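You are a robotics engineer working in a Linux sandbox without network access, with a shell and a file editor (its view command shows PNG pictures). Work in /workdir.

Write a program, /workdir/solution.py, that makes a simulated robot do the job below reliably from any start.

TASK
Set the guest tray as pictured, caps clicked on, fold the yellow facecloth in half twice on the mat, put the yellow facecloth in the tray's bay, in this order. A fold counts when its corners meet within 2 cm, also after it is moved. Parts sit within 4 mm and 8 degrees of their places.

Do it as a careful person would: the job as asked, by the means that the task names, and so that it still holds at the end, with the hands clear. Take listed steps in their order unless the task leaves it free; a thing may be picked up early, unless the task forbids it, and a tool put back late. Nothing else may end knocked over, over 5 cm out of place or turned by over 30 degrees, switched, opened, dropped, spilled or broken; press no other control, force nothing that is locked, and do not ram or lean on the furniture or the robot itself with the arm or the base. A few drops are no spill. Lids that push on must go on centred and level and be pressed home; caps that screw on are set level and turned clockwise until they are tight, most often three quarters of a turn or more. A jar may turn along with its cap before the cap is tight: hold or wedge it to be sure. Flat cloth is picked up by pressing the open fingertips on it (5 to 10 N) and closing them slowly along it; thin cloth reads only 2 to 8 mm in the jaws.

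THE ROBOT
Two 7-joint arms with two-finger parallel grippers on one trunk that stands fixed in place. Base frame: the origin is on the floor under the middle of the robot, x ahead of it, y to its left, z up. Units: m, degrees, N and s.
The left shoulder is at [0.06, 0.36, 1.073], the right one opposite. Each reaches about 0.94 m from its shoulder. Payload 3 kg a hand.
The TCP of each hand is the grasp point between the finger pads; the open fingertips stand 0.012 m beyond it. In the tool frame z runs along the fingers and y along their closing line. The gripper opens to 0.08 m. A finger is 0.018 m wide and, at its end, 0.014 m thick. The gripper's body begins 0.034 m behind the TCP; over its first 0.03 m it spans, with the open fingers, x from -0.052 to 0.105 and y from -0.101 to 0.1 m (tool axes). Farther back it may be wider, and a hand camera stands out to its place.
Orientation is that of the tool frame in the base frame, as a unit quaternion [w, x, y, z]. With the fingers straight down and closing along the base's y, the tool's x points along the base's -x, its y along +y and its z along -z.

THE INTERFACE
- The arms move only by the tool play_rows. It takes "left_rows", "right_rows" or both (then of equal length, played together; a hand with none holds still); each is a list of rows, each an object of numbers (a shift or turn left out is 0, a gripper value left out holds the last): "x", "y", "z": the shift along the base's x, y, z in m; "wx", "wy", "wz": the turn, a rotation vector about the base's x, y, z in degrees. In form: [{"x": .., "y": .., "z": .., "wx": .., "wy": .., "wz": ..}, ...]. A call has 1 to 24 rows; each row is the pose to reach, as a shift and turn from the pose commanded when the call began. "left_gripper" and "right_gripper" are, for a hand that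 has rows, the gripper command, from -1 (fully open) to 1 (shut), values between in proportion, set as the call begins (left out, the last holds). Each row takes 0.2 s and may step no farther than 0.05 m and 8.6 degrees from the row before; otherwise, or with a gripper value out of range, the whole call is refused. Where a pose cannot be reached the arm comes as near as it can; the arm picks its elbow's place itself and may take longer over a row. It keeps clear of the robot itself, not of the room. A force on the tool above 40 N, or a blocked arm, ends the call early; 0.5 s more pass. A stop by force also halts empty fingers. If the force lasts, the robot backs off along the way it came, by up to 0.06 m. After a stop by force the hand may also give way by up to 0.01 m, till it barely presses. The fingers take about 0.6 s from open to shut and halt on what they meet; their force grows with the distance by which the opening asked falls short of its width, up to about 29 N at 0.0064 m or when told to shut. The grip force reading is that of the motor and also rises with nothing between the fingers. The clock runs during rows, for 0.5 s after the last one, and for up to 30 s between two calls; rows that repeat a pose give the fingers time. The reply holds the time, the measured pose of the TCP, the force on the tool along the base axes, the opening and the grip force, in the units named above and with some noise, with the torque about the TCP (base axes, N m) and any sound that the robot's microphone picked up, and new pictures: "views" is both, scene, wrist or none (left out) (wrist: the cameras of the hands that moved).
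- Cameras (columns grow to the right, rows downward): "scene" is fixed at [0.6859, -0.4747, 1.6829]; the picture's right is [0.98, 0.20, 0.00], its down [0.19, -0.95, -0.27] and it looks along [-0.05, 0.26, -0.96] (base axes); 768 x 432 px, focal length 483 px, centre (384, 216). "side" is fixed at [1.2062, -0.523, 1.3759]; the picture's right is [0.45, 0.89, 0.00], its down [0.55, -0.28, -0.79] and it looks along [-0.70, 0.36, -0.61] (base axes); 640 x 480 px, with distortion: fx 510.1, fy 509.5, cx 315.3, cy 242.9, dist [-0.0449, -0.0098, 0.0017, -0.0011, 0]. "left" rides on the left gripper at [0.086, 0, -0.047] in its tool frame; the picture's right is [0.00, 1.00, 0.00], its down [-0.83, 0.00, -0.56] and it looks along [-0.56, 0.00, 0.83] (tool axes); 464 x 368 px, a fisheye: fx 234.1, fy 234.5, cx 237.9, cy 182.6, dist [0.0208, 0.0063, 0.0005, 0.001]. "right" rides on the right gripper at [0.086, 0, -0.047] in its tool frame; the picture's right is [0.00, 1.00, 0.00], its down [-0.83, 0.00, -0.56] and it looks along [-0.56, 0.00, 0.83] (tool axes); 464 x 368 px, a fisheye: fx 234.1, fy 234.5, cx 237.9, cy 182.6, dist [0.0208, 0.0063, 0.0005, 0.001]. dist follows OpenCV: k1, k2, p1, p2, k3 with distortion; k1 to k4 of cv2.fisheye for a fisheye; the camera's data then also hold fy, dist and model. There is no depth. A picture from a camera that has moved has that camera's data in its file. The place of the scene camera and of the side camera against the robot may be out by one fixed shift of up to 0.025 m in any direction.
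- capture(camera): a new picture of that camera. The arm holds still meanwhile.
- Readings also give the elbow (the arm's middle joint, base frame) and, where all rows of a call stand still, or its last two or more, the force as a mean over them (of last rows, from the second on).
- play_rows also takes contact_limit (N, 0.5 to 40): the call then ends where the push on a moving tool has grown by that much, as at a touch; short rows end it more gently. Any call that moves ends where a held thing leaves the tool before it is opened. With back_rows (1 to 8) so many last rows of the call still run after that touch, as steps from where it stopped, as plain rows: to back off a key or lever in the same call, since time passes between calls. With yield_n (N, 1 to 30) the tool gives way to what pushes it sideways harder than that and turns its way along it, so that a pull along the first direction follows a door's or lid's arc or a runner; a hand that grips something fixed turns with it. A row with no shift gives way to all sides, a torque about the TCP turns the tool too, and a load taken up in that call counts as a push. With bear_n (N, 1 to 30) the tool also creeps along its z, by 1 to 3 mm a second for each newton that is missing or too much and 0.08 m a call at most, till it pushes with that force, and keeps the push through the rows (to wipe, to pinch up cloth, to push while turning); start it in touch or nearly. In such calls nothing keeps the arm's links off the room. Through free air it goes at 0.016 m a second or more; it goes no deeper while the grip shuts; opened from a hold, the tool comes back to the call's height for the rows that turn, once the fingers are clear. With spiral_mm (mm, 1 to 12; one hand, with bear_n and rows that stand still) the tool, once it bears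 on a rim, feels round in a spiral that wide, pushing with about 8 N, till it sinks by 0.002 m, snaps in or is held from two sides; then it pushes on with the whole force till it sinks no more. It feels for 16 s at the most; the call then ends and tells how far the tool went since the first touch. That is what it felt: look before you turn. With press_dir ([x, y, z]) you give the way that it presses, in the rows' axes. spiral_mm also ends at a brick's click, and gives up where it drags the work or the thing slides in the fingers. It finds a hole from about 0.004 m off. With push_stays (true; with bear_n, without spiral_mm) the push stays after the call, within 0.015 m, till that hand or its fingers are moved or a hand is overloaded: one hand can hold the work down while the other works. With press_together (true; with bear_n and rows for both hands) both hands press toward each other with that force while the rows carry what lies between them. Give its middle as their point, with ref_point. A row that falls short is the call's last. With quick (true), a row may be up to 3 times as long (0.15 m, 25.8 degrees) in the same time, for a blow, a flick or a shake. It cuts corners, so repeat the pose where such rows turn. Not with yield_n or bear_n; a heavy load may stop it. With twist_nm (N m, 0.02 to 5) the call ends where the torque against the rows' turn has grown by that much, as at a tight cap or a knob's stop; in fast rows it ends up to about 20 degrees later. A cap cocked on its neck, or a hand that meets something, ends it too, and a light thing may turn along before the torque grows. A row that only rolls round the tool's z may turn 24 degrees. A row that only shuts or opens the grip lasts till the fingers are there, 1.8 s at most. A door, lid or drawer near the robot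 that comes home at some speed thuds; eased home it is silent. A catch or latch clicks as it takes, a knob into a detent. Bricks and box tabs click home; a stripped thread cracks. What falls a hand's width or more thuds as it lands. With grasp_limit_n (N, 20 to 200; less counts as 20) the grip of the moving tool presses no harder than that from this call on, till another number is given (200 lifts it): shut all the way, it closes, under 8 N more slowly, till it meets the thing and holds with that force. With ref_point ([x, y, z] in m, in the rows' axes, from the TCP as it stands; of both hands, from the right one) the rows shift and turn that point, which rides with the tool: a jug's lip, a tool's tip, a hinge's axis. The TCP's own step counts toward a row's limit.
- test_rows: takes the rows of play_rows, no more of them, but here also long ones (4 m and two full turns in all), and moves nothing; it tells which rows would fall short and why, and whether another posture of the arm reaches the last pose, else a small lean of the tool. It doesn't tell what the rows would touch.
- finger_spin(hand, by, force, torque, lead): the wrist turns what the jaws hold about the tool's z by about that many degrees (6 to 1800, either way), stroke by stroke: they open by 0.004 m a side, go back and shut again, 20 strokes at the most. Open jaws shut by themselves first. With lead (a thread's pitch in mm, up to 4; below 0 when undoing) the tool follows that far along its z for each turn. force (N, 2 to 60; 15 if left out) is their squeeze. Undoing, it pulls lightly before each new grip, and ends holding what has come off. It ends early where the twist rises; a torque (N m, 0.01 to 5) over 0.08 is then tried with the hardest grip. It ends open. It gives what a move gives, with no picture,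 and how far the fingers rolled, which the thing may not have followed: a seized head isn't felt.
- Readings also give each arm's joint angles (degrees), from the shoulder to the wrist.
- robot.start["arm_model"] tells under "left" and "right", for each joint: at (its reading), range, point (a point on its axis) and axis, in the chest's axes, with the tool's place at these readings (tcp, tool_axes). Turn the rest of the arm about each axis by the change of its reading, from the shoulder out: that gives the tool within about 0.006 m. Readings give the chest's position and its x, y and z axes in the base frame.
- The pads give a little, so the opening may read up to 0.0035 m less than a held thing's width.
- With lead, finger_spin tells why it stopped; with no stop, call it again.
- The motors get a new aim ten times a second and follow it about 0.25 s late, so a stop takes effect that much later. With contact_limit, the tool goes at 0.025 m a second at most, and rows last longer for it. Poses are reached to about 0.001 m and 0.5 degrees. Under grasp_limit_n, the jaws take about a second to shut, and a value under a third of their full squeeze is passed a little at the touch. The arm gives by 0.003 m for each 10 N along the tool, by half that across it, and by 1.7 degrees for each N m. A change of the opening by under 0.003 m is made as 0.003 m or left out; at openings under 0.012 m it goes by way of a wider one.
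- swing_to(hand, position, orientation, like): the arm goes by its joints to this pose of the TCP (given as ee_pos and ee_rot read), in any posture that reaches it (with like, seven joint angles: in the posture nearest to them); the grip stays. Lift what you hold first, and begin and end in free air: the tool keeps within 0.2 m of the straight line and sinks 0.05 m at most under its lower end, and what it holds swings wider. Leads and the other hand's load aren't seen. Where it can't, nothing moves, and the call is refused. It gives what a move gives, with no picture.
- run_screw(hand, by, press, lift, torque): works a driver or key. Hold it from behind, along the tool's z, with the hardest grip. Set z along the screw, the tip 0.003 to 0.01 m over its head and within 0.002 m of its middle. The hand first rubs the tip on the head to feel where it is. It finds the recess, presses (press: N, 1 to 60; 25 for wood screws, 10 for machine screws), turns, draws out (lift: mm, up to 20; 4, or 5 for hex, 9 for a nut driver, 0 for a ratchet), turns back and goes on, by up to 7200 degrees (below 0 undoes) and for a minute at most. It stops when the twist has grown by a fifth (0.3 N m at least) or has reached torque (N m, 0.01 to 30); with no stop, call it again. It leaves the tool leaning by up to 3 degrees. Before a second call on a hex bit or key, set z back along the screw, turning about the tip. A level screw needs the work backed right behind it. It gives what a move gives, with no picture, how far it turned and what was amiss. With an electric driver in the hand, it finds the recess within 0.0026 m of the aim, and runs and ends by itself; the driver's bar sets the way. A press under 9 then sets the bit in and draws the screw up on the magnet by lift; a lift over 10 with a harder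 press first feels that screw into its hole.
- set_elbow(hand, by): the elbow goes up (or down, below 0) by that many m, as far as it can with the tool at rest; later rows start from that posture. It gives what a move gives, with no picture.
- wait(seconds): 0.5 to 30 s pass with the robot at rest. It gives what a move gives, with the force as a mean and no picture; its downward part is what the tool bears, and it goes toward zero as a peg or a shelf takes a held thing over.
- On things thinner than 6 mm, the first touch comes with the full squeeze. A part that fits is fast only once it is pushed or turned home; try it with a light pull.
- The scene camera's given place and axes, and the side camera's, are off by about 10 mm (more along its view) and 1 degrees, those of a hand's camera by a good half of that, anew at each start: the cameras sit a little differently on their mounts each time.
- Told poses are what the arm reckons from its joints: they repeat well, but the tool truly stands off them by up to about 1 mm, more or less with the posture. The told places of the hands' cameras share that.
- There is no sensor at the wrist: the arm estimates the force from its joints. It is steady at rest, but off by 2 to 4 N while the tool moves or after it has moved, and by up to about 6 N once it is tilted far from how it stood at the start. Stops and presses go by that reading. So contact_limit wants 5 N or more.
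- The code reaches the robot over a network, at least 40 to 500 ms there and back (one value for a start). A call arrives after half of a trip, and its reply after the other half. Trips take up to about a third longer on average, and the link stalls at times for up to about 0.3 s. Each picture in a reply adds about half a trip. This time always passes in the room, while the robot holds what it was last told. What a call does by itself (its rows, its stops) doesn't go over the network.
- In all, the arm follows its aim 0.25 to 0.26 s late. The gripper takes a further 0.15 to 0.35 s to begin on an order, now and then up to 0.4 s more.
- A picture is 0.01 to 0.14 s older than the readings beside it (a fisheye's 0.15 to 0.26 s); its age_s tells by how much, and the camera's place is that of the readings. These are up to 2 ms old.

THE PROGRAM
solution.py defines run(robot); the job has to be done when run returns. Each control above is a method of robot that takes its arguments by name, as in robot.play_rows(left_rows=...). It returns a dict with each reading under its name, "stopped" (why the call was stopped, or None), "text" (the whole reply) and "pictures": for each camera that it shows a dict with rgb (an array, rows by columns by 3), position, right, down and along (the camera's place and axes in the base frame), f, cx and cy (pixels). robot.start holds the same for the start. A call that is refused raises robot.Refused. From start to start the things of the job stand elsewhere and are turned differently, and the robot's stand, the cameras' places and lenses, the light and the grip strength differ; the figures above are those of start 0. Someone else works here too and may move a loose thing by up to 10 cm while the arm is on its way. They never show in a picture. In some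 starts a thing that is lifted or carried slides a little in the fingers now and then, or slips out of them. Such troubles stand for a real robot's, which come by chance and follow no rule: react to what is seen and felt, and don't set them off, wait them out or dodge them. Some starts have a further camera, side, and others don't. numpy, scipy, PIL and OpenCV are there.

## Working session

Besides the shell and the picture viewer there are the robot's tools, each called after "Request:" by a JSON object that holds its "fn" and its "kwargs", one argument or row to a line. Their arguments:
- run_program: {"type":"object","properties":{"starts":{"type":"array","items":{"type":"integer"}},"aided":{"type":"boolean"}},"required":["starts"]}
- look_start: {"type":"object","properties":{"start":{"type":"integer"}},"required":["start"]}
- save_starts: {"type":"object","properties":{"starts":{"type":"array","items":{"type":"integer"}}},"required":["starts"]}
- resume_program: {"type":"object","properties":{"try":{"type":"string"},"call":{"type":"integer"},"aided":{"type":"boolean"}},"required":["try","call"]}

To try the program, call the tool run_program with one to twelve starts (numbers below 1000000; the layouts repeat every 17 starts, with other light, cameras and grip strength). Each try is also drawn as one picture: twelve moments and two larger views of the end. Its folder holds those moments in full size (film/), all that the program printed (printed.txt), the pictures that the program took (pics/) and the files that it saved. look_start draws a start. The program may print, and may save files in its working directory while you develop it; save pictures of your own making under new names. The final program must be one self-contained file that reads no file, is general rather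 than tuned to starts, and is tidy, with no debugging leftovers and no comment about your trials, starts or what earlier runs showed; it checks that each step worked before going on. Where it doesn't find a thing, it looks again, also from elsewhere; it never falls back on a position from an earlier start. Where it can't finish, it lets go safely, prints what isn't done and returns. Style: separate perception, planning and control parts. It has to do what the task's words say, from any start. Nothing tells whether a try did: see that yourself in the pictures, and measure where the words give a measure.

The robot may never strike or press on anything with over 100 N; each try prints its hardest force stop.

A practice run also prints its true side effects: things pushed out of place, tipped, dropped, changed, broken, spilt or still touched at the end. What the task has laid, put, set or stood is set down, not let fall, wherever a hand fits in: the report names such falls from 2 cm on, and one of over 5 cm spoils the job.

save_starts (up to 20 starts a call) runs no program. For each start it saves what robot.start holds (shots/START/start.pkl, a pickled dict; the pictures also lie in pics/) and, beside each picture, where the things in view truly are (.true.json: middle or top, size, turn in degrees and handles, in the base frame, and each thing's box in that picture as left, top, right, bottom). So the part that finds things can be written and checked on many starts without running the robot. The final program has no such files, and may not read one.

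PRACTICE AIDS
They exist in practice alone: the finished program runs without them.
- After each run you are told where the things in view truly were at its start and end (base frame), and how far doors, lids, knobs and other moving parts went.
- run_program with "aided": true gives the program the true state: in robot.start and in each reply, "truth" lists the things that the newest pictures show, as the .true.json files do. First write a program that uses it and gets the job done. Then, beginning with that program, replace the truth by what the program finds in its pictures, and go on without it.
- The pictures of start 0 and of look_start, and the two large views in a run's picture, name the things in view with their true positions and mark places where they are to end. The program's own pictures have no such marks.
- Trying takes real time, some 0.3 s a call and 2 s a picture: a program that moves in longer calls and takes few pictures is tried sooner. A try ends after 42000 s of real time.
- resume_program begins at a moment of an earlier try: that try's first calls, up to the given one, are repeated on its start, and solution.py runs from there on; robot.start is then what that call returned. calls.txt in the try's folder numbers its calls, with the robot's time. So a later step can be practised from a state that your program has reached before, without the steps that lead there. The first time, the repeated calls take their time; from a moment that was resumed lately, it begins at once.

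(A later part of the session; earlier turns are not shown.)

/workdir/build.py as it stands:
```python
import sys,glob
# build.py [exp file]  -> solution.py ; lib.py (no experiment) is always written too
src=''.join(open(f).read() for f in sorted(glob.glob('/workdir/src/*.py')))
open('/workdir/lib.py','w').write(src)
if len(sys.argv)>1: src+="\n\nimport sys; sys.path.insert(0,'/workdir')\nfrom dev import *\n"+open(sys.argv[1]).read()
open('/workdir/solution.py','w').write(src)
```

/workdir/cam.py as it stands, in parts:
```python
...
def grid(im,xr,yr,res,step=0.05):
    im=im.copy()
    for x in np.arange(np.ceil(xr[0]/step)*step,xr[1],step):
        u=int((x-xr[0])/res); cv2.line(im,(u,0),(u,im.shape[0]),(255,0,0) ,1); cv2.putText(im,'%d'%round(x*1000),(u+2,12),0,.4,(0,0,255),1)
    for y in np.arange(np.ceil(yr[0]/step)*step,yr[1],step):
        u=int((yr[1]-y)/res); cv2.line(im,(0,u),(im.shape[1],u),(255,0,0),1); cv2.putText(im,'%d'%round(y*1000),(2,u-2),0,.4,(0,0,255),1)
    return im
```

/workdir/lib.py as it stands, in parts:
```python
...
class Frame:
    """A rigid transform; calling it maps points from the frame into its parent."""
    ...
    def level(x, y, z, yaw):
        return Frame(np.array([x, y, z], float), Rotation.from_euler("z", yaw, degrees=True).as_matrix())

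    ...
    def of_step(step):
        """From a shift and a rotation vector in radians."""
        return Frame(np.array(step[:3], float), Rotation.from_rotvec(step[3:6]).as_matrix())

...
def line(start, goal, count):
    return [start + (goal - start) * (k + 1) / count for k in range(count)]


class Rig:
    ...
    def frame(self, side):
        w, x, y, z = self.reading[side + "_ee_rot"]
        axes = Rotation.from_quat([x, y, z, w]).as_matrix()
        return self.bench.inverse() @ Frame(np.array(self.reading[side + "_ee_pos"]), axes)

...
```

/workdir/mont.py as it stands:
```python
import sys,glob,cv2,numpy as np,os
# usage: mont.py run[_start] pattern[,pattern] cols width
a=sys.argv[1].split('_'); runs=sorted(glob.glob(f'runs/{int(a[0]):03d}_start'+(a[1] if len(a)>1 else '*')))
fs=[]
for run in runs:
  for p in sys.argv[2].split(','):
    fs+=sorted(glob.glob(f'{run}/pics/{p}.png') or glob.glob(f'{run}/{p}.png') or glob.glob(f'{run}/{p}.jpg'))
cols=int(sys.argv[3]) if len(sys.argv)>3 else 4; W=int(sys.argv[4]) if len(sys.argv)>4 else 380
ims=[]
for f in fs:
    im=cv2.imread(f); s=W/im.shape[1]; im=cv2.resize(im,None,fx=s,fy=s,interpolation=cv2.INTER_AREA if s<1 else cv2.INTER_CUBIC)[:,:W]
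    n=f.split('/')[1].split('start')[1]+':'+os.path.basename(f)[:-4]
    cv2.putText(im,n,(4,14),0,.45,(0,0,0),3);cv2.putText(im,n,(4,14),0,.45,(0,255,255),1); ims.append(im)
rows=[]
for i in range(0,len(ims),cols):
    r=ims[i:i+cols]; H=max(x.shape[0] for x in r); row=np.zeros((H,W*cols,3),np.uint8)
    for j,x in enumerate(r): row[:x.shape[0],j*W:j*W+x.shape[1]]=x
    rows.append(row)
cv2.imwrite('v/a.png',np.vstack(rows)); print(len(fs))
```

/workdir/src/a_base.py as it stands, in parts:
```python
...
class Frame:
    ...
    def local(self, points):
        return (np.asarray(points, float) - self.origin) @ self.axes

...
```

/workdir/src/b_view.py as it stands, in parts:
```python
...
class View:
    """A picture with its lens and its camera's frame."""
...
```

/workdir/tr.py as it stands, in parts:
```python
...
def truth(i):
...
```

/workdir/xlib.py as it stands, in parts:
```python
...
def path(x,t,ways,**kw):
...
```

```bash
cd /workdir; grep -h -B2 -A2 STOP runs/011_start{15,8,3}/log.txt | cut -c1-330; echo; grep -A14 'soap rest 0' runs/011_start15/log.txt | cut -c1-200;  grep -A12 'soap dish 0' runs/011_start15/log.txt | cut -c1-200; grep capture runs/011_start15/log.txt | tr '\n' ' '
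```

```text
 #32 n=5 t=41.1  r [0.4443, -0.2019, 0.7649] F[-3.7, 4.3, 21.7] w80.0 g0  
 #33 n=5 t=43.7 {'right_gripper': 0.7} r [0.4453, -0.2001, 0.7658] F[0.3, 9.8, 19.9] w19.0 g19  
 #34 n=8 t=46.2  r [0.3752, -0.279, 0.7699] F[0.6, 0.9, 7.8] w16.0 g13 STOP stopped in row 8 (right hand): the force on the tool passed its limit at 46 N (the readings are from after the stop); the commanded pose is now the measured one stops so far: 1, the hardest at 46 N | stopped in row 8 (right hand): the force on the tool p
 #35 n=4 t=49.4 {'right_gripper': -0.5} r [0.3749, -0.2793, 0.7711] F[1.8, 0.4, 1.1] w59.2 g0  stops so far: 1, the hardest at 46 N
 #36 n=3 t=50.6  r [0.3755, -0.2733, 0.8853] F[1.3, 0.3, -2.4] w59.5 g0  stops so far: 1, the hardest at 46 N
--
 #40 n=5 t=58.0 {'right_gripper': 1.0} r [0.5976, -0.0841, 0.7637] F[3.0, -0.7, -0.9] w4.0 g23  stops so far: 1, the hardest at 46 N
 #41 n=3 t=59.3  r [0.596, -0.0841, 0.7831] F[2.4, -0.5, -5.9] w4.0 g23  stops so far: 1, the hardest at 46 N
 #42 n=16 t=60.6  r [0.5264, -0.0837, 0.7844] F[1.8, 1.1, -1.9] w0.0 g18 STOP stopped in row 4 (right hand): the held thing left the tool; the commanded pose is now the measured one stops so far: 1, the hardest at 46 N | stopped in row 4 (right hand): the held thing left the tool; the commanded pose is now the measured one
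 #43 n=12 t=63.7  r [0.4068, -0.0841, 0.7767] F[1.4, 0.0, -2.0] w0.0 g18  stops so far: 1, the hardest at 46 N
 #44 n=12 t=66.7  r [0.287, -0.0846, 0.7675] F[0.6, 0.6, -2.3] w0.0 g18  stops so far: 1, the hardest at 46 N
--
 #32 n=5 t=36.3  r [0.3921, -0.0613, 0.7656] F[-3.0, -2.2, 16.0] w79.4 g0  
 #33 n=5 t=39.6 {'right_gripper': 0.7} r [0.3937, -0.056, 0.7658] F[0.3, 9.9, 19.2] w16.4 g15  
 #34 n=9 t=42.1  r [0.3733, -0.1808, 0.7679] F[1.4, -2.0, 7.4] w13.7 g8 STOP stopped in row 9 (right hand): the force on the tool passed its limit at 47 N (the readings are from after the stop); the commanded pose is now the measured one stops so far: 1, the hardest at 47 N | stopped in row 9 (right hand): the force on the tool 
 #35 n=4 t=45.5 {'right_gripper': -0.5} r [0.3728, -0.181, 0.7703] F[1.7, 0.4, 2.3] w60.1 g0  stops so far: 1, the hardest at 47 N
 #36 n=3 t=46.7  r [0.3759, -0.1732, 0.8842] F[1.7, 0.2, 0.2] w60.5 g0  stops so far: 1, the hardest at 47 N
--
 #32 n=5 t=40.9  r [0.4943, -0.1045, 0.7695] F[-3.7, 1.7, 24.4] w80.0 g0  
 #33 n=5 t=43.5 {'right_gripper': 0.7} r [0.4957, -0.1002, 0.7702] F[3.7, 13.2, 21.9] w22.9 g21  
 #34 n=11 t=46.6  r [0.3486, -0.1811, 0.7671] F[0.3, 1.4, 7.6] w17.4 g13 STOP stopped in row 11 (right hand): the force on the tool passed its limit at 46 N (the readings are from after the stop); the commanded pose is now the measured one stops so far: 1, the hardest at 46 N | stopped in row 11 (right hand): the force on the to
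 #35 n=4 t=50.1 {'right_gripper': -0.5} r [0.3488, -0.1809, 0.7689] F[0.6, 0.7, 0.2] w59.8 g0  stops so far: 1, the hardest at 46 N
 #36 n=4 t=51.7  r [0.3537, -0.1769, 0.8849] F[0.9, -0.1, 1.1] w60.1 g0  stops so far: 1, the hardest at 46 N

soap rest 0.8484161714630385
0 -25
 #89 test every row is in reach
0 -35
 #90 test every row is in reach
0 -45
 #91 test every row is in reach
0.02 -25
 #92 test every row is in reach
0.02 -35
 #93 test every row is in reach
0.02 -45
 #94 test every row is in reach
soap dish 0.8860050789922144
0 -25
soap dish 0.8860050789922144
0 -25
 #95 test right hand would fall short: row 1, 2 (row 1: the arm is stretched; short by 0.008 m and 1.0 degrees; no clear posture reaches the last pose from here
0 -35
 #96 test right hand would fall short: row 2 (row 2: the arm is stretched; short by 0.007 m and 0.0 degrees; no clear posture reaches the last pose from here)
0 -45
 #97 test every row is in reach
0.02 -25
 #98 test every row is in reach
0.02 -35
 #99 test every row is in reach
0.02 -45
 #100 test every row is in reach
 #4 capture right cal  #6 capture right cal  #8 capture right cal  #10 capture right cal  #11 capture scene scene  #14 capture right survey  #17 capture right survey  #20 capture right survey  #24 capture right survey2  #27 capture right survey2  #30 capture right survey2  #38 capture right wall  #49 capture right tray  #52 capture right tray  #55 capture right tray  #58 capture right tray  #61 capture right tray  #62 capture scene scene  #65 capture right shampoo bottle  #68 capture right lotion bottle  #71 capture right shower gel bottle  #74 capture right bath oil bottle  #77 capture right pot lid  #82 capture right guest soap  #85 capture right soap rest  #88 capture right soap dish  #109 capture right wall 
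```

```bash
cd /workdir; python mont.py 11_8 '0[0-6]*_right' 4 380
```

```text
16
```

View /workdir/v/a.png

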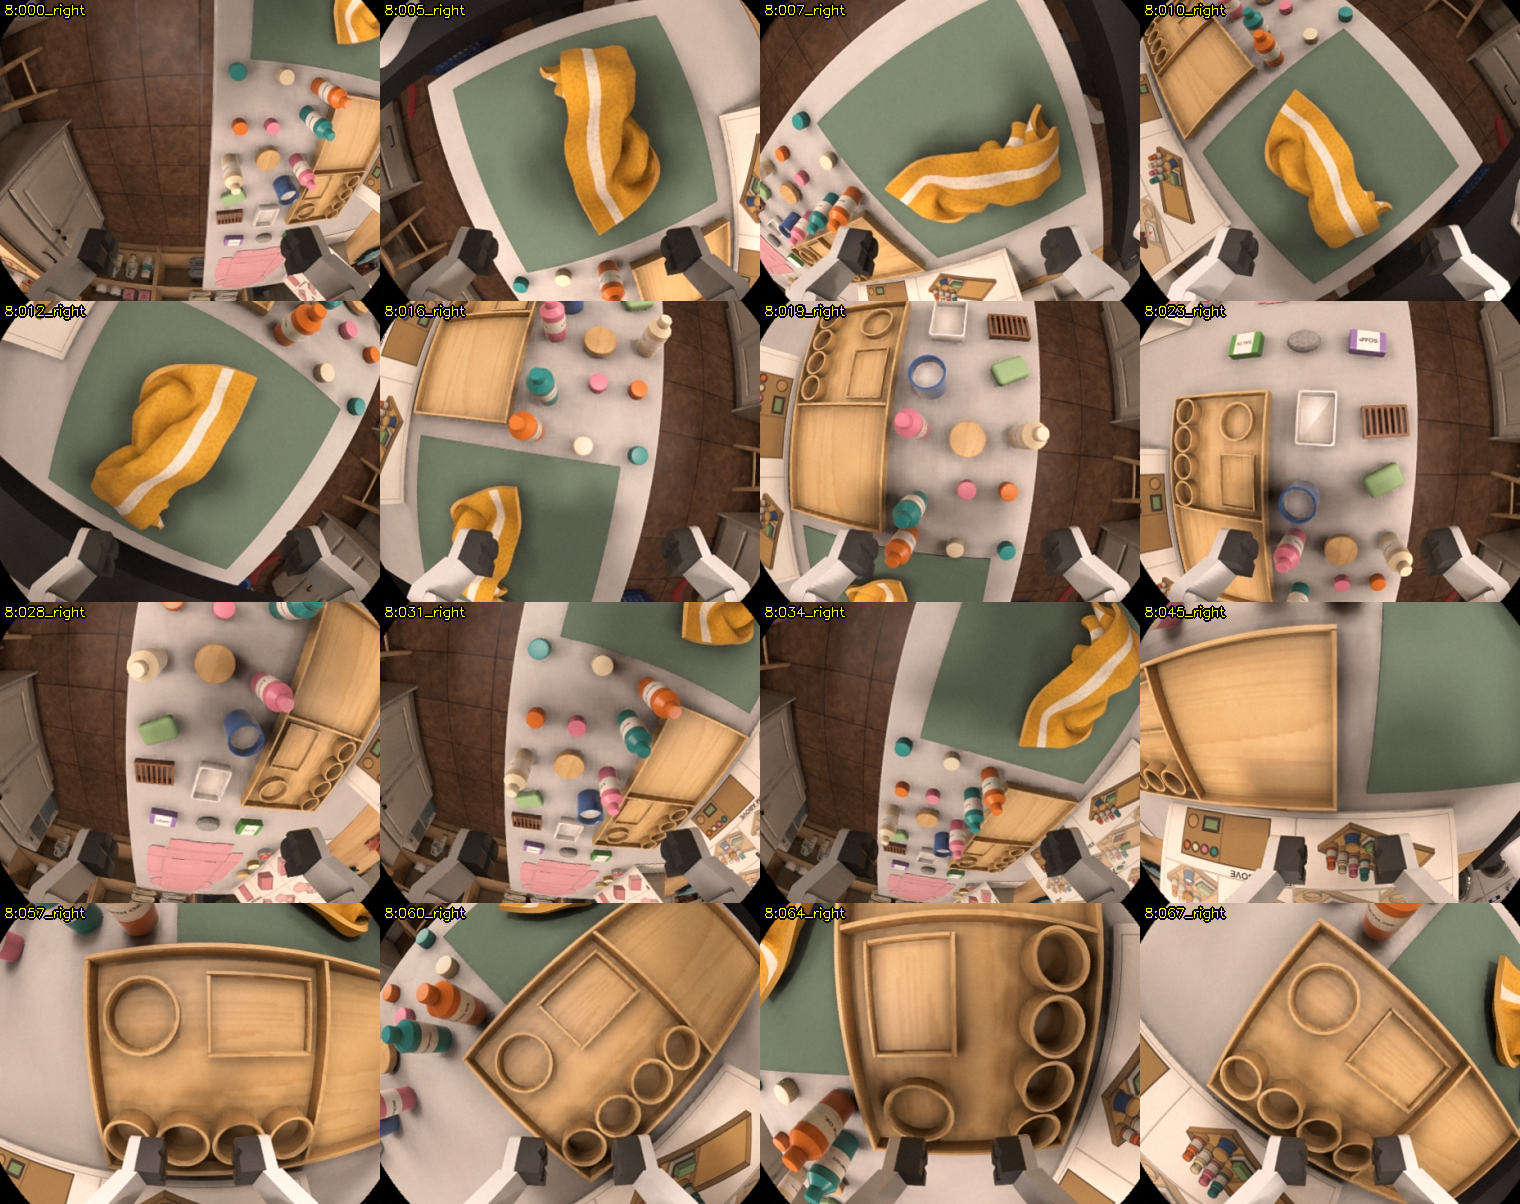

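```bash
cd /workdir; cat >> src/b_view.py <<'E'

    def sample(self, image, pixels, outside=np.nan):
        """Values of a one-channel image at fractional pixels."""
        return ndimage.map_coordinates(image, [pixels[..., 1], pixels[..., 0]], order=1, cval=outside)


def rectangle(half_x, half_y, z, centre=(0.0, 0.0)):
    return np.array([[centre[0] + a * half_x, centre[1] + b * half_y, z]
                     for a, b in ((1, 1), (-1, 1), (-1, -1), (1, -1))])


def circle(radius, z, centre=(0.0, 0.0), count=36):
    angles = np.linspace(0, 2 * np.pi, count, endpoint=False)
    return np.column_stack([centre[0] + radius * np.cos(angles), centre[1] + radius * np.sin(angles), np.full(count, z)])


def resample(loop, spacing):
    """Evenly spaced points along a closed line."""
    closed = np.vstack([loop, loop[:1]])
    run = np.r_[0, np.cumsum(np.linalg.norm(np.diff(closed, axis=0), axis=1))]
    marks = np.linspace(0, run[-1], max(12, int(run[-1] / spacing)), endpoint=False)
    return np.column_stack([np.interp(marks, run, column) for column in closed.T])


def trace_edge(view, image, loop, reach):
    """Look across a closed line for the step down from its inside to its outside.

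    Returns the line's outward normals in the picture, where the steps lie and how steep they are.
    """
    pixels = view.project(loop)
    tangent = np.roll(pixels, -1, 0) - np.roll(pixels, 1, 0)
    normals = tangent[:, ::-1] * [1, -1] / np.maximum(np.linalg.norm(tangent, axis=1, keepdims=True), 1e-9)
    normals *= np.sign(np.sum((pixels - pixels.mean(0)) * normals))
    offsets = np.arange(-reach - 1.5, reach + 1.51, 0.5)
    profiles = view.sample(image, pixels[:, None] + normals[:, None] * offsets[:, None])
    slopes = np.nan_to_num(profiles[:, :-4] - profiles[:, 4:])
    best = np.argmax(slopes[:, 1:-1], axis=1) + 1
    before, peak, after = (slopes[np.arange(len(loop)), best + k] for k in (-1, 0, 1))
    shift = offsets[best + 2] + 0.25 * (before - after) / np.minimum(before - 2 * peak + after, -1e-9)
    is_peak = (peak >= before) & (peak >= after)
    return normals, pixels + normals * np.where(is_peak, shift, 0)[:, None], np.where(is_peak, peak, 0)


def fit_edges(trace, project, start, spread, reaches):
    """Fit parameters so that a model's lines fall on the edges in the pictures.

    trace(parameters, reach) gives (points, normals, edge pixels, weights) for each picture,
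    project(parameters, k, points) the pixels of model points in picture k. The parameters are
    held loosely to their start by spread. Returns them and the share of the line that fits.
    """
    values = np.array(start, float)
    for reach in reaches:
        traced = trace(values, reach)

        def misses(trial):
            return np.concatenate([np.sum((project(trial, k, points) - edges) * normals, axis=1)
                                   for k, (points, normals, edges, _) in enumerate(traced)])

        weights = np.concatenate([entry[3] for entry in traced])
        for _ in range(4):
            miss = misses(values)
            slopes = np.column_stack([(misses(values + step) - miss) / 1e-3 for step in np.diag(spread) * 1e-3])
            trust = weights / (1 + (miss / (0.3 * reach)) ** 2)
            system = slopes.T @ (slopes * trust[:, None]) + np.eye(len(values))
            values = values - spread * np.linalg.solve(system, slopes.T @ (trust * miss) + (values - start) / spread)
    return values, float(np.mean(weights * (np.abs(misses(values)) < 1.0)))
E
cat > off.py <<'E'
"offline helpers"
import glob,pickle,numpy as np,cv2,importlib,sys
import lib; from lib import *
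def load(run,tag=None,camera='right'):
    out=[]
    for f in sorted(glob.glob(f'runs/{run}/d/*.pkl')):
        d=pickle.load(open(f,'rb'))
        if d['camera']==camera and (tag is None or d['tag']==tag): d['n']=int(f.split('/')[-1][:-4]); out.append(d)
    return out
def true_bench(k):
    import tr; m=tr.truth(k%17)['mat']; return Frame.level(*m['top'][:2],.74,m['yaw'])
def ortho(v,xr,yr,z,res=.0005,img=None,frame=None):
    X,Y=np.meshgrid(np.arange(xr[0],xr[1],res),np.arange(yr[1],yr[0],-res)); P=np.stack([X,Y,X*0+z],-1)
    if frame is not None: P=frame(P)
    uv=v.project(P).astype(np.float32); return cv2.remap(v.rgb if img is None else img,uv[...,0],uv[...,1],cv2.INTER_CUBIC)
def tile(ims,cols,name='v/a.png',labels=None):
    H=max(i.shape[0] for i in ims); W=max(i.shape[1] for i in ims); out=np.zeros((H*-(-len(ims)//cols),W*cols,3),np.uint8)
    for k,i in enumerate(ims):
        if i.dtype!=np.uint8: i=np.clip(i*255,0,255).astype(np.uint8)
        if i.ndim==2: i=np.dstack([i]*3)
        i=i.copy()
        if labels: cv2.putText(i,str(labels[k]),(3,12),0,.42,(0,0,0),3); cv2.putText(i,str(labels[k]),(3,12),0,.42,(255,255,0),1)
        out[k//cols*H:k//cols*H+i.shape[0],k%cols*W:k%cols*W+i.shape[1]]=i
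    cv2.imwrite(name,out[:,:,::-1])
E
python build.py; cat > /tmp/cal.py <<'E'
import sys; sys.path.insert(0,'/workdir')
from off import *
def calib(views,bench,free=False,chan='g'):
    ims=[]
    for v in views:
        a=cv2.GaussianBlur(v.rgb.astype(np.float32),(0,0),.7)+5
        if chan=='g': ims.append(np.clip(np.log(a[...,1]/a[...,0]),-.2,.5)*4)
        elif chan=='r': ims.append(-a[...,0]/np.percentile(a[...,0],90)*2)
        elif chan=='lin': ims.append(-(a[...,0]/np.percentile(a[...,0],90))**2.2*1.5)
    loop=resample(rectangle(.148,.158,.003),.005)
    def place(p):
        b=bench@Frame.level(p[0],p[1],p[9],p[2]); m=Frame.of_step(p[3:9]); return b,m
    def pts(p,P): return P*[1+p[10]/.148,1+p[10]/.158,1]
    def trace(p,reach):
        out=[]
        for v,im in zip(views,ims):
            v.place(*place(p)); n,e,s=trace_edge(v,im,pts(p,loop),reach); out.append((loop,n,e,(s>.25)*1.))
        return out
    def project(p,k,P): views[k].place(*place(p)); return views[k].project(pts(p,P))
    sp=np.array([.03,.03,3,.01,.01,.01,.02,.02,.02,.01 if free&1 else 1e-6,.002 if free&2 else 1e-6])
    p,q=fit_edges(trace,project,np.zeros(11),sp,(20,10,4,2,2))
    t=trace(p,2); r=[np.sum((project(p,k,P)-e)*n,1)[w>0] for k,(P,n,e,w) in enumerate(t)]
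    return p,q,[round(float(np.median(np.abs(x))),2) for x in r]
if __name__=='__main__':
  np.set_printoptions(suppress=True,precision=2,linewidth=200)
  for k in (1,3,8,13,15):
    b=true_bench(k)
    for chan,free in (('g',0),('r',0),('lin',0),('r',2),('r',3)):
        views=[View(d['picture'],b) for d in load(f'011_start{k}','cal')]
        p,q,r=calib(views,b,free,chan); print(k,chan,free,'bench',p[:2]*1000,round(p[2],2),'mount',p[3:6]*1000,np.degrees(p[6:9]),'z,size',p[9:]*1000,round(q,2),r)
E
python /tmp/cal.py
```

```text
1 g 0 bench [-0.39 -0.22] -0.05 mount [-3.83  4.22 -4.48] [-0.15 -0.08  0.45] z,size [-0. -0.] 0.94 [0.1, 0.13, 0.1, 0.1]
1 r 0 bench [-0.43 -0.25] -0.02 mount [-3.78  4.37 -2.88] [-0.11 -0.09  0.43] z,size [-0.  0.] 0.93 [0.08, 0.07, 0.1, 0.08]
1 lin 0 bench [-0.42 -0.3 ] -0.04 mount [-3.74  4.15 -2.45] [-0.14 -0.09  0.45] z,size [-0.  0.] 0.88 [0.07, 0.06, 0.13, 0.09]
1 r 2 bench [-0.42 -0.11] -0.04 mount [-3.68  4.3  -4.71] [-0.12 -0.1   0.45] z,size [-0.    1.06] 0.94 [0.07, 0.08, 0.07, 0.07]
1 r 3 bench [-0.39 -0.06] -0.07 mount [-3.64  3.9  -4.08] [-0.16 -0.11  0.46] z,size [-0.91  1.2 ] 0.94 [0.05, 0.06, 0.07, 0.08]
3 g 0 bench [ 2.16 -0.34] -0.39 mount [ 7.55  2.57 -1.55] [ 0.08  0.01 -0.11] z,size [-0. -0.] 0.85 [0.29, 0.33, 0.3, 0.24]
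3 r 0 bench [ 1.97 -0.35] -0.31 mount [7.77 2.24 0.16] [ 0.06 -0.04 -0.18] z,size [-0. -0.] 0.85 [0.24, 0.2, 0.13, 0.18]
3 lin 0 bench [ 1.98 -0.37] -0.48 mount [7.73 2.48 0.62] [ 0.11 -0.03 -0.  ] z,size [-0.  0.] 0.6 [0.2, 0.28, 0.14, 0.14]
3 r 2 bench [ 1.97 -0.38] -0.31 mount [7.72 2.23 0.54] [ 0.05 -0.03 -0.18] z,size [-0.   -0.22] 0.85 [0.25, 0.2, 0.13, 0.18]
3 r 3 bench [ 1.97 -0.32] -0.35 mount [7.81 1.71 1.25] [ 0.   -0.05 -0.14] z,size [-1.19  0.04] 0.85 [0.16, 0.15, 0.2, 0.21]
8 g 0 bench [ 0.75 -0.82] -0.72 mount [-0.96 -2.28 20.18] [-0.07 -0.69  0.84] z,size [-0.  0.] 0.97 [0.15, 0.12, 0.14, 0.18]
8 r 0 bench [ 0.63 -0.83] -0.59 mount [-1.05 -2.2  21.78] [-0.04 -0.67  0.71] z,size [0. 0.] 0.97 [0.17, 0.14, 0.16, 0.13]
8 lin 0 bench [ 0.63 -0.87] -0.6 mount [-1.   -2.27 22.17] [-0.04 -0.68  0.72] z,size [0. 0.] 0.94 [0.17, 0.15, 0.21, 0.13]
8 r 2 bench [ 0.66 -0.61] -0.62 mount [-0.84 -2.37 19.01] [-0.06 -0.71  0.73] z,size [0.   1.76] 0.97 [0.16, 0.11, 0.07, 0.1]
8 r 3 bench [ 0.64 -0.65] -0.62 mount [-0.87 -2.12 18.63] [-0.04 -0.7   0.74] z,size [0.61 1.63] 0.97 [0.13, 0.11, 0.09, 0.11]
13 g 0 bench [0.25 0.74] 0.3 mount [-0.55 -0.4  18.04] [ 0.38  0.28 -0.23] z,size [-0.  0.] 0.9 [0.16, 0.11, 0.21, 0.22]
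13 r 0 bench [0.17 0.71] 0.39 mount [-0.61 -0.49 19.49] [ 0.39  0.3  -0.33] z,size [-0.  0.] 0.9 [0.15, 0.09, 0.11, 0.22]
13 lin 0 bench [0.16 0.69] 0.4 mount [-0.47 -0.38 19.94] [ 0.41  0.28 -0.34] z,size [0. 0.] 0.81 [0.13, 0.11, 0.08, 0.2]
13 r 2 bench [0.18 0.86] 0.35 mount [-0.52 -0.45 17.77] [ 0.4   0.28 -0.29] z,size [-0.    1.08] 0.9 [0.14, 0.09, 0.11, 0.17]
13 r 3 bench [0.18 0.87] 0.36 mount [-0.53 -0.54 17.95] [ 0.39  0.28 -0.29] z,size [-0.21  1.1 ] 0.9 [0.15, 0.1, 0.11, 0.18]
15 g 0 bench [-0.62 -0.81] -0.38 mount [ 0.37 -3.42  8.54] [0.31 0.26 0.  ] z,size [-0. -0.] 0.94 [0.16, 0.36, 0.26, 0.17]
15 r 0 bench [-0.68 -0.77] -0.3 mount [ 0.49 -3.38 10.18] [ 0.33  0.24 -0.06] z,size [-0.  0.] 0.95 [0.1, 0.23, 0.19, 0.09]
15 lin 0 bench [-0.69 -0.81] -0.3 mount [ 0.47 -3.37 10.68] [ 0.34  0.24 -0.07] z,size [-0.  0.] 0.92 [0.1, 0.2, 0.21, 0.09]
15 r 2 bench [-0.66 -0.63] -0.34 mount [ 0.58 -3.54  8.31] [ 0.31  0.22 -0.03] z,size [-0.    1.14] 0.95 [0.09, 0.23, 0.16, 0.09]
15 r 3 bench [-0.64 -0.54] -0.31 mount [ 0.64 -4.41  9.73] [ 0.22  0.22 -0.06] z,size [-1.94  1.41] 0.95 [0.07, 0.19, 0.08, 0.12]
```

```bash
cd /workdir; cat > /tmp/t1.py <<'E'
import sys; sys.path.insert(0,'/workdir'); sys.path.insert(0,'/tmp')
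from off import *
from cal import calib
from cam import grid
C={}
for k in (1,3,8,13,15):
    b=true_bench(k); views=[View(d['picture'],b) for d in load(f'011_start{k}','cal')]
    p,q,r=calib(views,b,0,'g'); C[k]=(b@Frame.level(p[0],p[1],0,p[2]),Frame.of_step(p[3:9]))
pickle.dump(C,open('/tmp/C.pkl','wb'))
k=8; b=true_bench(k); ims=[]
for d in load(f'011_start{k}','tray')[:2]:
    t=[x for x in d['truth'] if x['name']=="tray's bay"][0]; print(t,b.local(t['top']))
    v=View(d['picture'],b,C[k][1]); f=Frame.level(*b.local(t['top'])[:2],.003,0)
    for z in(.014,.038):
        ims.append(grid(ortho(v,(.07,.28),(-.1,.1),z,.0003,frame=f),(.07,.28),(-.1,.1),.0003,.02))
tile(ims,2)
E
python /tmp/t1.py
```

```text
{'name': "tray's bay", 'top': [0.371, 0.016, 0.751], 'size': [0.16, 0.16], 'yaw': 0.0} [-0.044  0.08   0.011]
{'name': "tray's bay", 'top': [0.371, 0.016, 0.751], 'size': [0.16, 0.16], 'yaw': 0.0} [-0.044  0.08   0.011]
```

View /workdir/v/a.png

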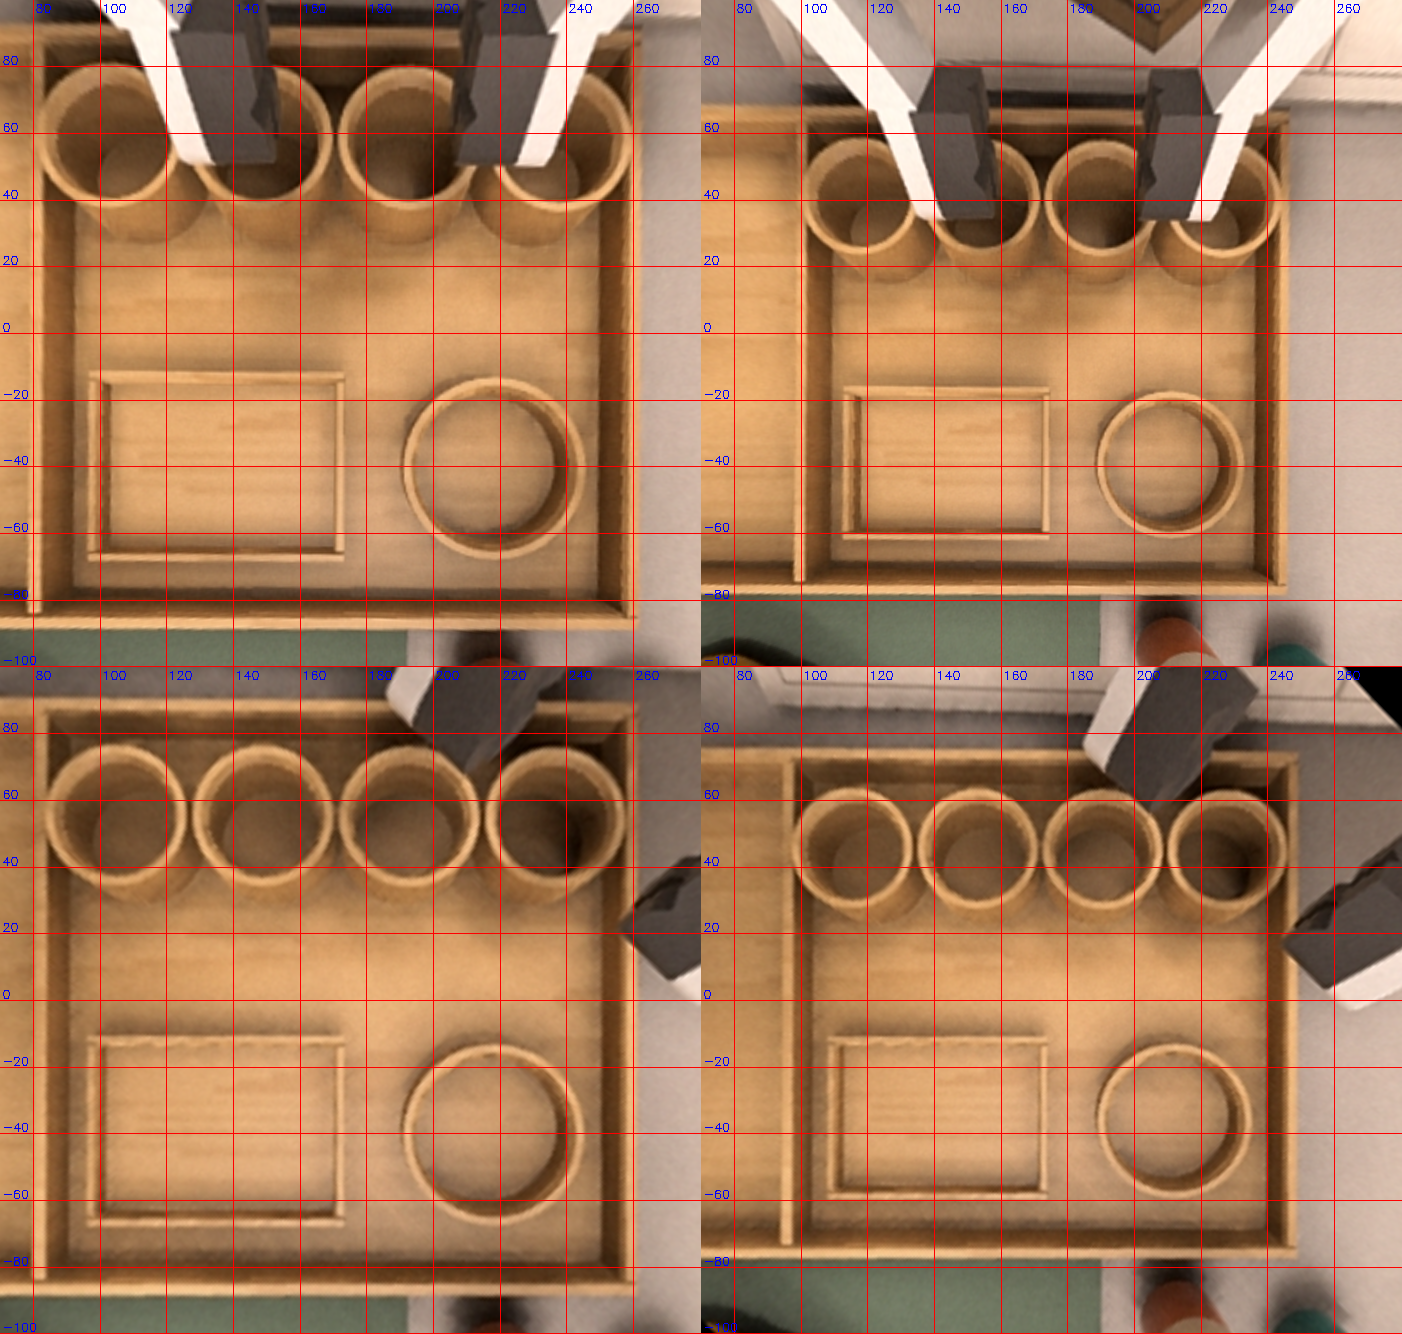

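```bash
cd /workdir; python - <<'E'
s=open('src/b_view.py').read()
s=s.replace('''def trace_edge(view, image, loop, reach):
    """Look across a closed line for the step down from its inside to its outside.

    Returns the line's outward normals in the picture, where the steps lie and how steep they are.
    """''','''def trace_edge(view, image, loop, reach, ridge=False):
    """Look across a closed line for the step down from its inside to its outside, or for a ridge.

    Returns the line's outward normals in the picture, where the steps lie and how strong they are.
    """''')
s=s.replace("slopes = np.nan_to_num(profiles[:, :-4] - profiles[:, 4:])","slopes = np.nan_to_num(profiles[:, 2:-2] if ridge else profiles[:, :-4] - profiles[:, 4:])")
open('src/b_view.py','w').write(s)
E
python build.py; cat > /tmp/t2.py <<'E'
import sys; sys.path.insert(0,'/workdir'); sys.path.insert(0,'/tmp')
from off import *
np.set_printoptions(suppress=True,precision=2,linewidth=200)
C=pickle.load(open('/tmp/C.pkl','rb'))
names='wx0 wx1 wy wz dx sx sp sy sr sz fx fy fhx fhy fz px py pr pz'.split()
G0=np.array([-86,253,83,23,86,111,40,51,17.5,26,136,-38,37,27,14,218,-39,25,15])/1000.
def loops(G):
    wx0,wx1,wy,wz,dx,sx,sp,sy,sr,sz,fx,fy,fhx,fhy,fz,px,py,pr,pz=G
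    def rect(hx,hy,z,c,n): 
        r=rectangle(hx,hy,z,c); return np.vstack([np.linspace(r[i],r[(i+1)%4],n,endpoint=False) for i in range(4)])
    L=[rect((dx-wx0)/2,wy,wz,((dx+wx0)/2,0),30),rect((wx1-dx)/2,wy,wz,((wx1+dx)/2,0),30),rect(fhx,fhy,fz,(fx,fy),15),circle(pr,pz,(px,py))]
    return L+[circle(sr,sz,(sx+sp*i,sy)) for i in range(4)]
def ridge(v):
    a=np.log(v.rgb[...,:2].astype(np.float32).mean(2)+8); return cv2.GaussianBlur(a,(0,0),1.)-cv2.GaussianBlur(a,(0,0),3.)
res=[]
for k in (8,1,3,13):
    b=C[k][0]; D=load(f'011_start{k}','tray'); V=[View(d['picture'],b) for d in D]; I=[ridge(v) for v in V]
    t=[x for x in D[0]['truth'] if x['name']=="tray's bay"][0]; c=b.local(t['top']); ty=t['yaw']-b.yaw
    VM=[View(d['picture'],b) for d in load(f'011_start{k}','cal')]
    IM=[np.clip(np.log((a:=cv2.GaussianBlur(v.rgb.astype(np.float32),(0,0),.7)+5)[...,1]/a[...,0]),-.2,.5)*4 for v in VM]
    mat=resample(rectangle(.148,.158,.003),.005)
    def place(p): 
        for v in V+VM: v.place(b,C[k][1]@Frame.of_step(p[:6]))
    def model(p,j):
        if j<len(V): return [Frame.level(c[0],c[1],.003,p[6])(l+[p[7],p[8],0]) for l in loops(p[12:])]
        return [Frame.level(p[9],p[10],0,p[11])(mat)]
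    def trace(p,reach):
        place(p); out=[]
        for j,(v,im) in enumerate(zip(V+VM,I+IM)):
            T=[trace_edge(v,im,l,reach,j<len(V)) for l in model(p,j)]
            n,e,s=[np.concatenate(x) for x in zip(*T)]; out.append((None,n,e,(s>(.025 if j<len(V) else .25))*1.))
        return out
    def project(p,j,P):
        (V+VM)[j].place(b,C[k][1]@Frame.of_step(p[:6])); return (V+VM)[j].project(np.vstack(model(p,j)))
    sp=np.r_[.003,.003,.003,.01,.01,.01,2,.005,1e-7*0+.005,.003,.003,1,np.full(len(G0),.004)]; sp[12]=1e-7
    p,q=fit_edges(trace,project,np.r_[np.zeros(6),ty,np.zeros(5),G0],sp,(5,4,3,2,2,2))
    G=p[12:].copy(); sh=(G[0]+G[4])/2; G[[0,1,4,5,10,15]]-=sh
    print(k,q,'dmount',p[:3]*1000,np.degrees(p[3:6]),'tray',p[6]-ty,(p[7]+sh)*1000,p[8]*1000,'mat',p[9:11]*1000,p[11]); res.append(G*1000)
    T=trace(p,2); print('   med',[round(float(np.median(np.abs(np.sum((project(p,j,0)-e)*n,1)[w>0]))),2) for j,(_,n,e,w) in enumerate(T)])
    if k==8:
        ims=[]
        for j in range(4):
            im=cv2.resize(V[j].rgb,None,fx=1.6,fy=1.6,interpolation=cv2.INTER_CUBIC)
            for u in project(p,j,0): cv2.circle(im,tuple(np.round((u+.5)*1.6-.5).astype(int).tolist()),1,(255,0,0),-1)
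            ims.append(im)
        tile(ims,2)
for n,r in zip(names,np.array(res).T): print(n,r,round(r.mean(),2))
E
python /tmp/t2.py
```

```text
8 0.8240521327014217 dmount [-0.94 -0.48  0.01] [-0.11  0.16 -0.52] tray 0.2962995532660315 -0.999464467743392 -1.6421582679893705 mat [-0.17 -0.01] 0.5324005572853163
   med [0.3, 0.37, 0.51, 0.29, 0.32, 0.16, 0.27, 0.22, 0.11]
1 0.8270142180094787 dmount [-0.34 -0.46 -0.03] [-0.11  0.07 -0.42] tray 0.016311793109305354 -3.447296488175657 -1.8767459412249106 mat [-0.14  0.01] 0.4243731682904347
   med [0.3, 0.34, 0.31, 0.28, 0.27, 0.17, 0.1, 0.19, 0.1]
3 0.8127962085308057 dmount [-0.78 -1.16  0.08] [-0.2   0.17 -0.59] tray 0.32793788837910287 -2.9918446710754094 -2.125476728226058 mat [-0.24 -0.04] 0.6257518671654866
   med [0.37, 0.35, 0.33, 0.2, 0.25, 0.37, 0.3, 0.31, 0.24]
13 0.7969613259668509 dmount [-1.02 -0.92 -0.05] [-0.15  0.16 -0.11] tray 0.3967010619863427 0.3023430864677744 -1.2436885295173499 mat [-0.04 -0.05] 0.13607598517216893
   med [0.37, 0.42, 0.28, 0.31, 0.23, 0.14, 0.24, 0.17]
wx0 [-88.1  -89.37 -89.73 -85.3 ] -88.12
wx1 [256.51 257.66 259.25 254.36] 256.94
wy [83.46 82.88 83.86 83.52] 83.43
wz [21.46 23.13 20.38 20.52] 21.37
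dx [88.1  89.37 89.73 85.3 ] 88.12
sx [111.11 112.62 113.2  109.29] 111.55
sp [40.78 40.55 40.96 40.55] 40.71
sy [50.6  50.84 50.39 49.84] 50.42
sr [18.19 17.99 18.22 18.04] 18.11
sz [25.88 26.67 24.74 25.94] 25.81
fx [135.86 137.16 137.96 133.56] 136.13
fy [-39.47 -38.84 -39.87 -39.54] -39.43
fhx [37.59 37.41 37.59 37.38] 37.49
fhy [27.56 27.58 27.48 27.48] 27.53
fz [12.99 15.02 12.07 12.57] 13.16
px [218.34 219.48 220.68 215.78] 218.57
py [-39.37 -38.67 -39.8  -39.59] -39.36
pr [25.03 25.03 25.07 25.  ] 25.03
pz [18.55 20.06 17.48 17.98] 18.52
```

```bash
cd /workdir; cat > /tmp/t3.py <<'E'
import sys; sys.path.insert(0,'/workdir'); sys.path.insert(0,'/tmp')
from off import *
np.set_printoptions(suppress=True,precision=2,linewidth=200)
C=pickle.load(open('/tmp/C.pkl','rb'))
names='wx0 wx1 wy wz dx sx sp sy sr sz fx fy fhx fhy fz px py pr pz'.split()
G0=np.array([-85,255,83.4,21.4,86,109.5,40.7,50.4,18.1,25.8,134,-39.4,37.5,27.5,13.2,216.5,-39.4,25,18.5])/1000.
def loops(G):
    wx0,wx1,wy,wz,dx,sx,sp,sy,sr,sz,fx,fy,fhx,fhy,fz,px,py,pr,pz=G
    def rect(hx,hy,z,c,n): 
        r=rectangle(hx,hy,z,c); return np.vstack([np.linspace(r[i],r[(i+1)%4],n,endpoint=False) for i in range(4)])
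    L=[rect((dx-wx0)/2,wy,wz,((dx+wx0)/2,0),30),rect((wx1-dx)/2,wy,wz,((wx1+dx)/2,0),30),rect(fhx,fhy,fz,(fx,fy),15),circle(pr,pz,(px,py))]
    return L+[circle(sr,sz,(sx+sp*i,sy)) for i in range(4)]
def ridge(v):
    a=np.log(v.rgb[...,:2].astype(np.float32).mean(2)+8); return cv2.GaussianBlur(a,(0,0),1.)-cv2.GaussianBlur(a,(0,0),3.)
def green(v):
    a=cv2.GaussianBlur(v.rgb.astype(np.float32),(0,0),.7)+5; return np.clip(np.log(a[...,1]/a[...,0]),-.2,.5)*4
res=[]; FREE=int(sys.argv[1])
for k in (8,1,3,13):
    b=true_bench(k); D=load(f'011_start{k}'); items=[]
    t=[x for d in D if d['tag']=='tray' for x in d['truth'] if x['name']=="tray's bay"][0]; c=b.local(t['top']); ty=t['yaw']-b.yaw
    import tr; c0=b.local(tr.truth(k)["tray's bay"]['top'])
    for d in D[:-1]:
        v=View(d['picture'],b)
        if d['tag'] in('cal','survey','survey2','wall'): items.append((v,green(v),'mat'))
        if d['tag'] in('survey','wall'): items.append((v,ridge(v),'t0'))
        if d['tag']=='tray': items.append((v,ridge(v),'t1'))
    mat=resample(rectangle(.148,.158,.003),.005); f0=items[0][0].focal.copy(); cc=items[0][0].centre.copy()
    def place(p,v): v.place(b,C[k][1]@Frame.of_step(p[:6])); v.focal=f0*(1+p[15]); v.centre=cc+p[16:18]
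    def model(p,kind):
        if kind=='t1': return [Frame.level(c[0]+p[7],c[1]+p[8],.003,p[6])(l) for l in loops(p[18:])]
        if kind=='t0': return [Frame.level(c0[0]+p[12],c0[1]+p[13],0,p[14])(l) for l in loops(p[18:])]
        return [Frame.level(p[9],p[10],0,p[11])(mat)]
    def trace(p,reach):
        out=[]
        for v,im,kind in items:
            place(p,v); T=[trace_edge(v,im,l,reach,kind!='mat') for l in model(p,kind)]
            n,e,s=[np.concatenate(x) for x in zip(*T)]; out.append((None,n,e,(s>(.025 if kind!='mat' else .25))*1.))
        return out
    def project(p,j,P):
        v,im,kind=items[j]; place(p,v); return v.project(np.vstack(model(p,kind)))
    sp=np.r_[.003,.003,.003,.01,.01,.01,2,.005,.005,.003,.003,1,.003,.003,1,(.02 if FREE else 1e-7),[3 if FREE>1 else 1e-7]*2,np.full(len(G0),.004)]; sp[18+4]=1e-7
    p,q=fit_edges(trace,project,np.r_[np.zeros(6),ty,np.zeros(11),G0],sp,(5,3,2,2))
    G=p[18:].copy()
    print(k,round(q,2),'dmount',p[:3]*1000,np.degrees(p[3:6]),'t1',p[7:9]*1000,round(p[6]-ty,2),'t0',p[12:14]*1000,round(p[14],2),'mat',p[9:11]*1000,round(p[11],2),'f',round(p[15]*100,2),p[16:18]); res.append(G*1000)
    T=trace(p,2); print('   med',[round(float(np.median(np.abs(np.sum((project(p,j,0)-e)*n,1)[w>0]))),2) for j,(_,n,e,w) in enumerate(T)])
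    C[k]=(b,C[k][1]@Frame.of_step(p[:6]))
if not FREE: pickle.dump(C,open('/tmp/C2.pkl','wb'))
for n,r in zip(names,np.array(res).T): print(n,r,round(r.mean(),2),end='; ')
E
python /tmp/t3.py 0 & python /tmp/t3.py 2 > /tmp/o2; wait; echo; cat /tmp/o2
```

```text
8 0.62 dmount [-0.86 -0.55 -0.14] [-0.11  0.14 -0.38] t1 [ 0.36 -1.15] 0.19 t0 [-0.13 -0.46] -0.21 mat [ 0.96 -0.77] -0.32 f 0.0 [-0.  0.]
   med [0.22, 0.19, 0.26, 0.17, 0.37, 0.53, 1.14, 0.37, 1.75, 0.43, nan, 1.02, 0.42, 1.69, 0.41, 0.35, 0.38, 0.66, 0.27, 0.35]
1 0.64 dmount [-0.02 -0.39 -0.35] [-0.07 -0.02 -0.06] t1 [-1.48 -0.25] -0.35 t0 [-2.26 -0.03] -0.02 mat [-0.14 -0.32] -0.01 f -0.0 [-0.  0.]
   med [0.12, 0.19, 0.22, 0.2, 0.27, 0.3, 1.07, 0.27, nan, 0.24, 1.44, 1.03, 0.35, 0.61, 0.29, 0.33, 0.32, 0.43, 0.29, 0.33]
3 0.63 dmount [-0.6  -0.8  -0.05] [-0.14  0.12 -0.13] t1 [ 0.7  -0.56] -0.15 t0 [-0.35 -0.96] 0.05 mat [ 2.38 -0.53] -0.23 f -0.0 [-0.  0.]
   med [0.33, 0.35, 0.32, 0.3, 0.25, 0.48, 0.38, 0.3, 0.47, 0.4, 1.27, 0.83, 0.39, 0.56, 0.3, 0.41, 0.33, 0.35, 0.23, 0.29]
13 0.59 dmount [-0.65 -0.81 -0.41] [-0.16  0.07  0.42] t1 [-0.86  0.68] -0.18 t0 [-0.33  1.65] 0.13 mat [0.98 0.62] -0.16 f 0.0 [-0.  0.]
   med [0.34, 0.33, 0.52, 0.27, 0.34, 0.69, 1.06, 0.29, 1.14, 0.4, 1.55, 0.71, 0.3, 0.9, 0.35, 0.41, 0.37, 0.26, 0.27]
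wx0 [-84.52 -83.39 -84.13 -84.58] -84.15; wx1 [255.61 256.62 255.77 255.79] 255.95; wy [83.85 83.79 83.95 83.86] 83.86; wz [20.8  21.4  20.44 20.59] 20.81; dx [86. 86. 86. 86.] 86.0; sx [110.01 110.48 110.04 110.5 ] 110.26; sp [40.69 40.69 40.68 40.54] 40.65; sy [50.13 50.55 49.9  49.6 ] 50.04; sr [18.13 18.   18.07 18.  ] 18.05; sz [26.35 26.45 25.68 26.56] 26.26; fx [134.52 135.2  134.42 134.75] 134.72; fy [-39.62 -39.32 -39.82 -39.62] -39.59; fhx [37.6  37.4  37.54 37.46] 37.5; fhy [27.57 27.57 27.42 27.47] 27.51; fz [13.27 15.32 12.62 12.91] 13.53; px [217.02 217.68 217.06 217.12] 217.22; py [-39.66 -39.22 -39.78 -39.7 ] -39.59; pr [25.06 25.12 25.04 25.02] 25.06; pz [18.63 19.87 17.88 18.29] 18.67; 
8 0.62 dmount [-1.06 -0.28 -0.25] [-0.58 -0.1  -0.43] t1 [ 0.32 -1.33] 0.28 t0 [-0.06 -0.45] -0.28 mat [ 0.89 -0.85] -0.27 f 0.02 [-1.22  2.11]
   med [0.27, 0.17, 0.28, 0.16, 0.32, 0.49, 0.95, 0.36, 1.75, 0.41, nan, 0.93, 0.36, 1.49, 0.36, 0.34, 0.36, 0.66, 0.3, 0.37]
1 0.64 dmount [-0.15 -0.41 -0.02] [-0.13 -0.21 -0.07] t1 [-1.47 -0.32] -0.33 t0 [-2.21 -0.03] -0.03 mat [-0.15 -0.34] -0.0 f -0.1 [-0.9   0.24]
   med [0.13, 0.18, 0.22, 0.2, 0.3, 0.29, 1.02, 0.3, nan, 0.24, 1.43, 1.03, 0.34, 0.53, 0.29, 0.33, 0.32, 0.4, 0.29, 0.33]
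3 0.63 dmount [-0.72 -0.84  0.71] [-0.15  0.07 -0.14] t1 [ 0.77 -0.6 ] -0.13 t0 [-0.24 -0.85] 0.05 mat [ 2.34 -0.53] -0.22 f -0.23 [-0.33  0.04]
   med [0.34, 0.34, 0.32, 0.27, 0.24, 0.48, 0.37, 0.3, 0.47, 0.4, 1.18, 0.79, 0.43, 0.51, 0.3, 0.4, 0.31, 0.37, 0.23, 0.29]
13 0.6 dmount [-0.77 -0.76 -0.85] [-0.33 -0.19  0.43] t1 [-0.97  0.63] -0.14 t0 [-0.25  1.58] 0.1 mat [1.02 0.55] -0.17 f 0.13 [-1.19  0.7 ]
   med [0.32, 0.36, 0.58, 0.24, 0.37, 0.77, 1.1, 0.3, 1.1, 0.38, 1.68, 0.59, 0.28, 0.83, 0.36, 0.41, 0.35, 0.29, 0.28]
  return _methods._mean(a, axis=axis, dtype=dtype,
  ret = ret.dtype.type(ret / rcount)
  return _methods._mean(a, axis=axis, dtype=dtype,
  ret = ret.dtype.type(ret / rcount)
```

```bash
cd /workdir
cat > /tmp/t4.py <<'E'
import sys; sys.path.insert(0,'/workdir')
from off import *
C=pickle.load(open('/tmp/C2.pkl','rb')); ims=[];lab=[]
for k in (8,1,3,13,15):
    b=true_bench(k)
    for d in load(f'011_start{k}'):
        t=[x for x in d['truth'] if x['name']==d['tag']]
        if t:
            v=View(d['picture'],b,C[k][1]); u=v.project(b.local(t[0]['centre'])); 
            ims.append(cv2.resize(cv2.getRectSubPix(v.rgb,(110,130),tuple(map(float,u))),None,fx=1.55,fy=1.55,interpolation=cv2.INTER_CUBIC)); lab.append(f"{k} {d['tag']}")
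    while len(ims)%9: ims.append(ims[-1]*0); lab.append('')
tile(ims,9,labels=lab)
E
python /tmp/t4.py
```

```text
(no output)
```

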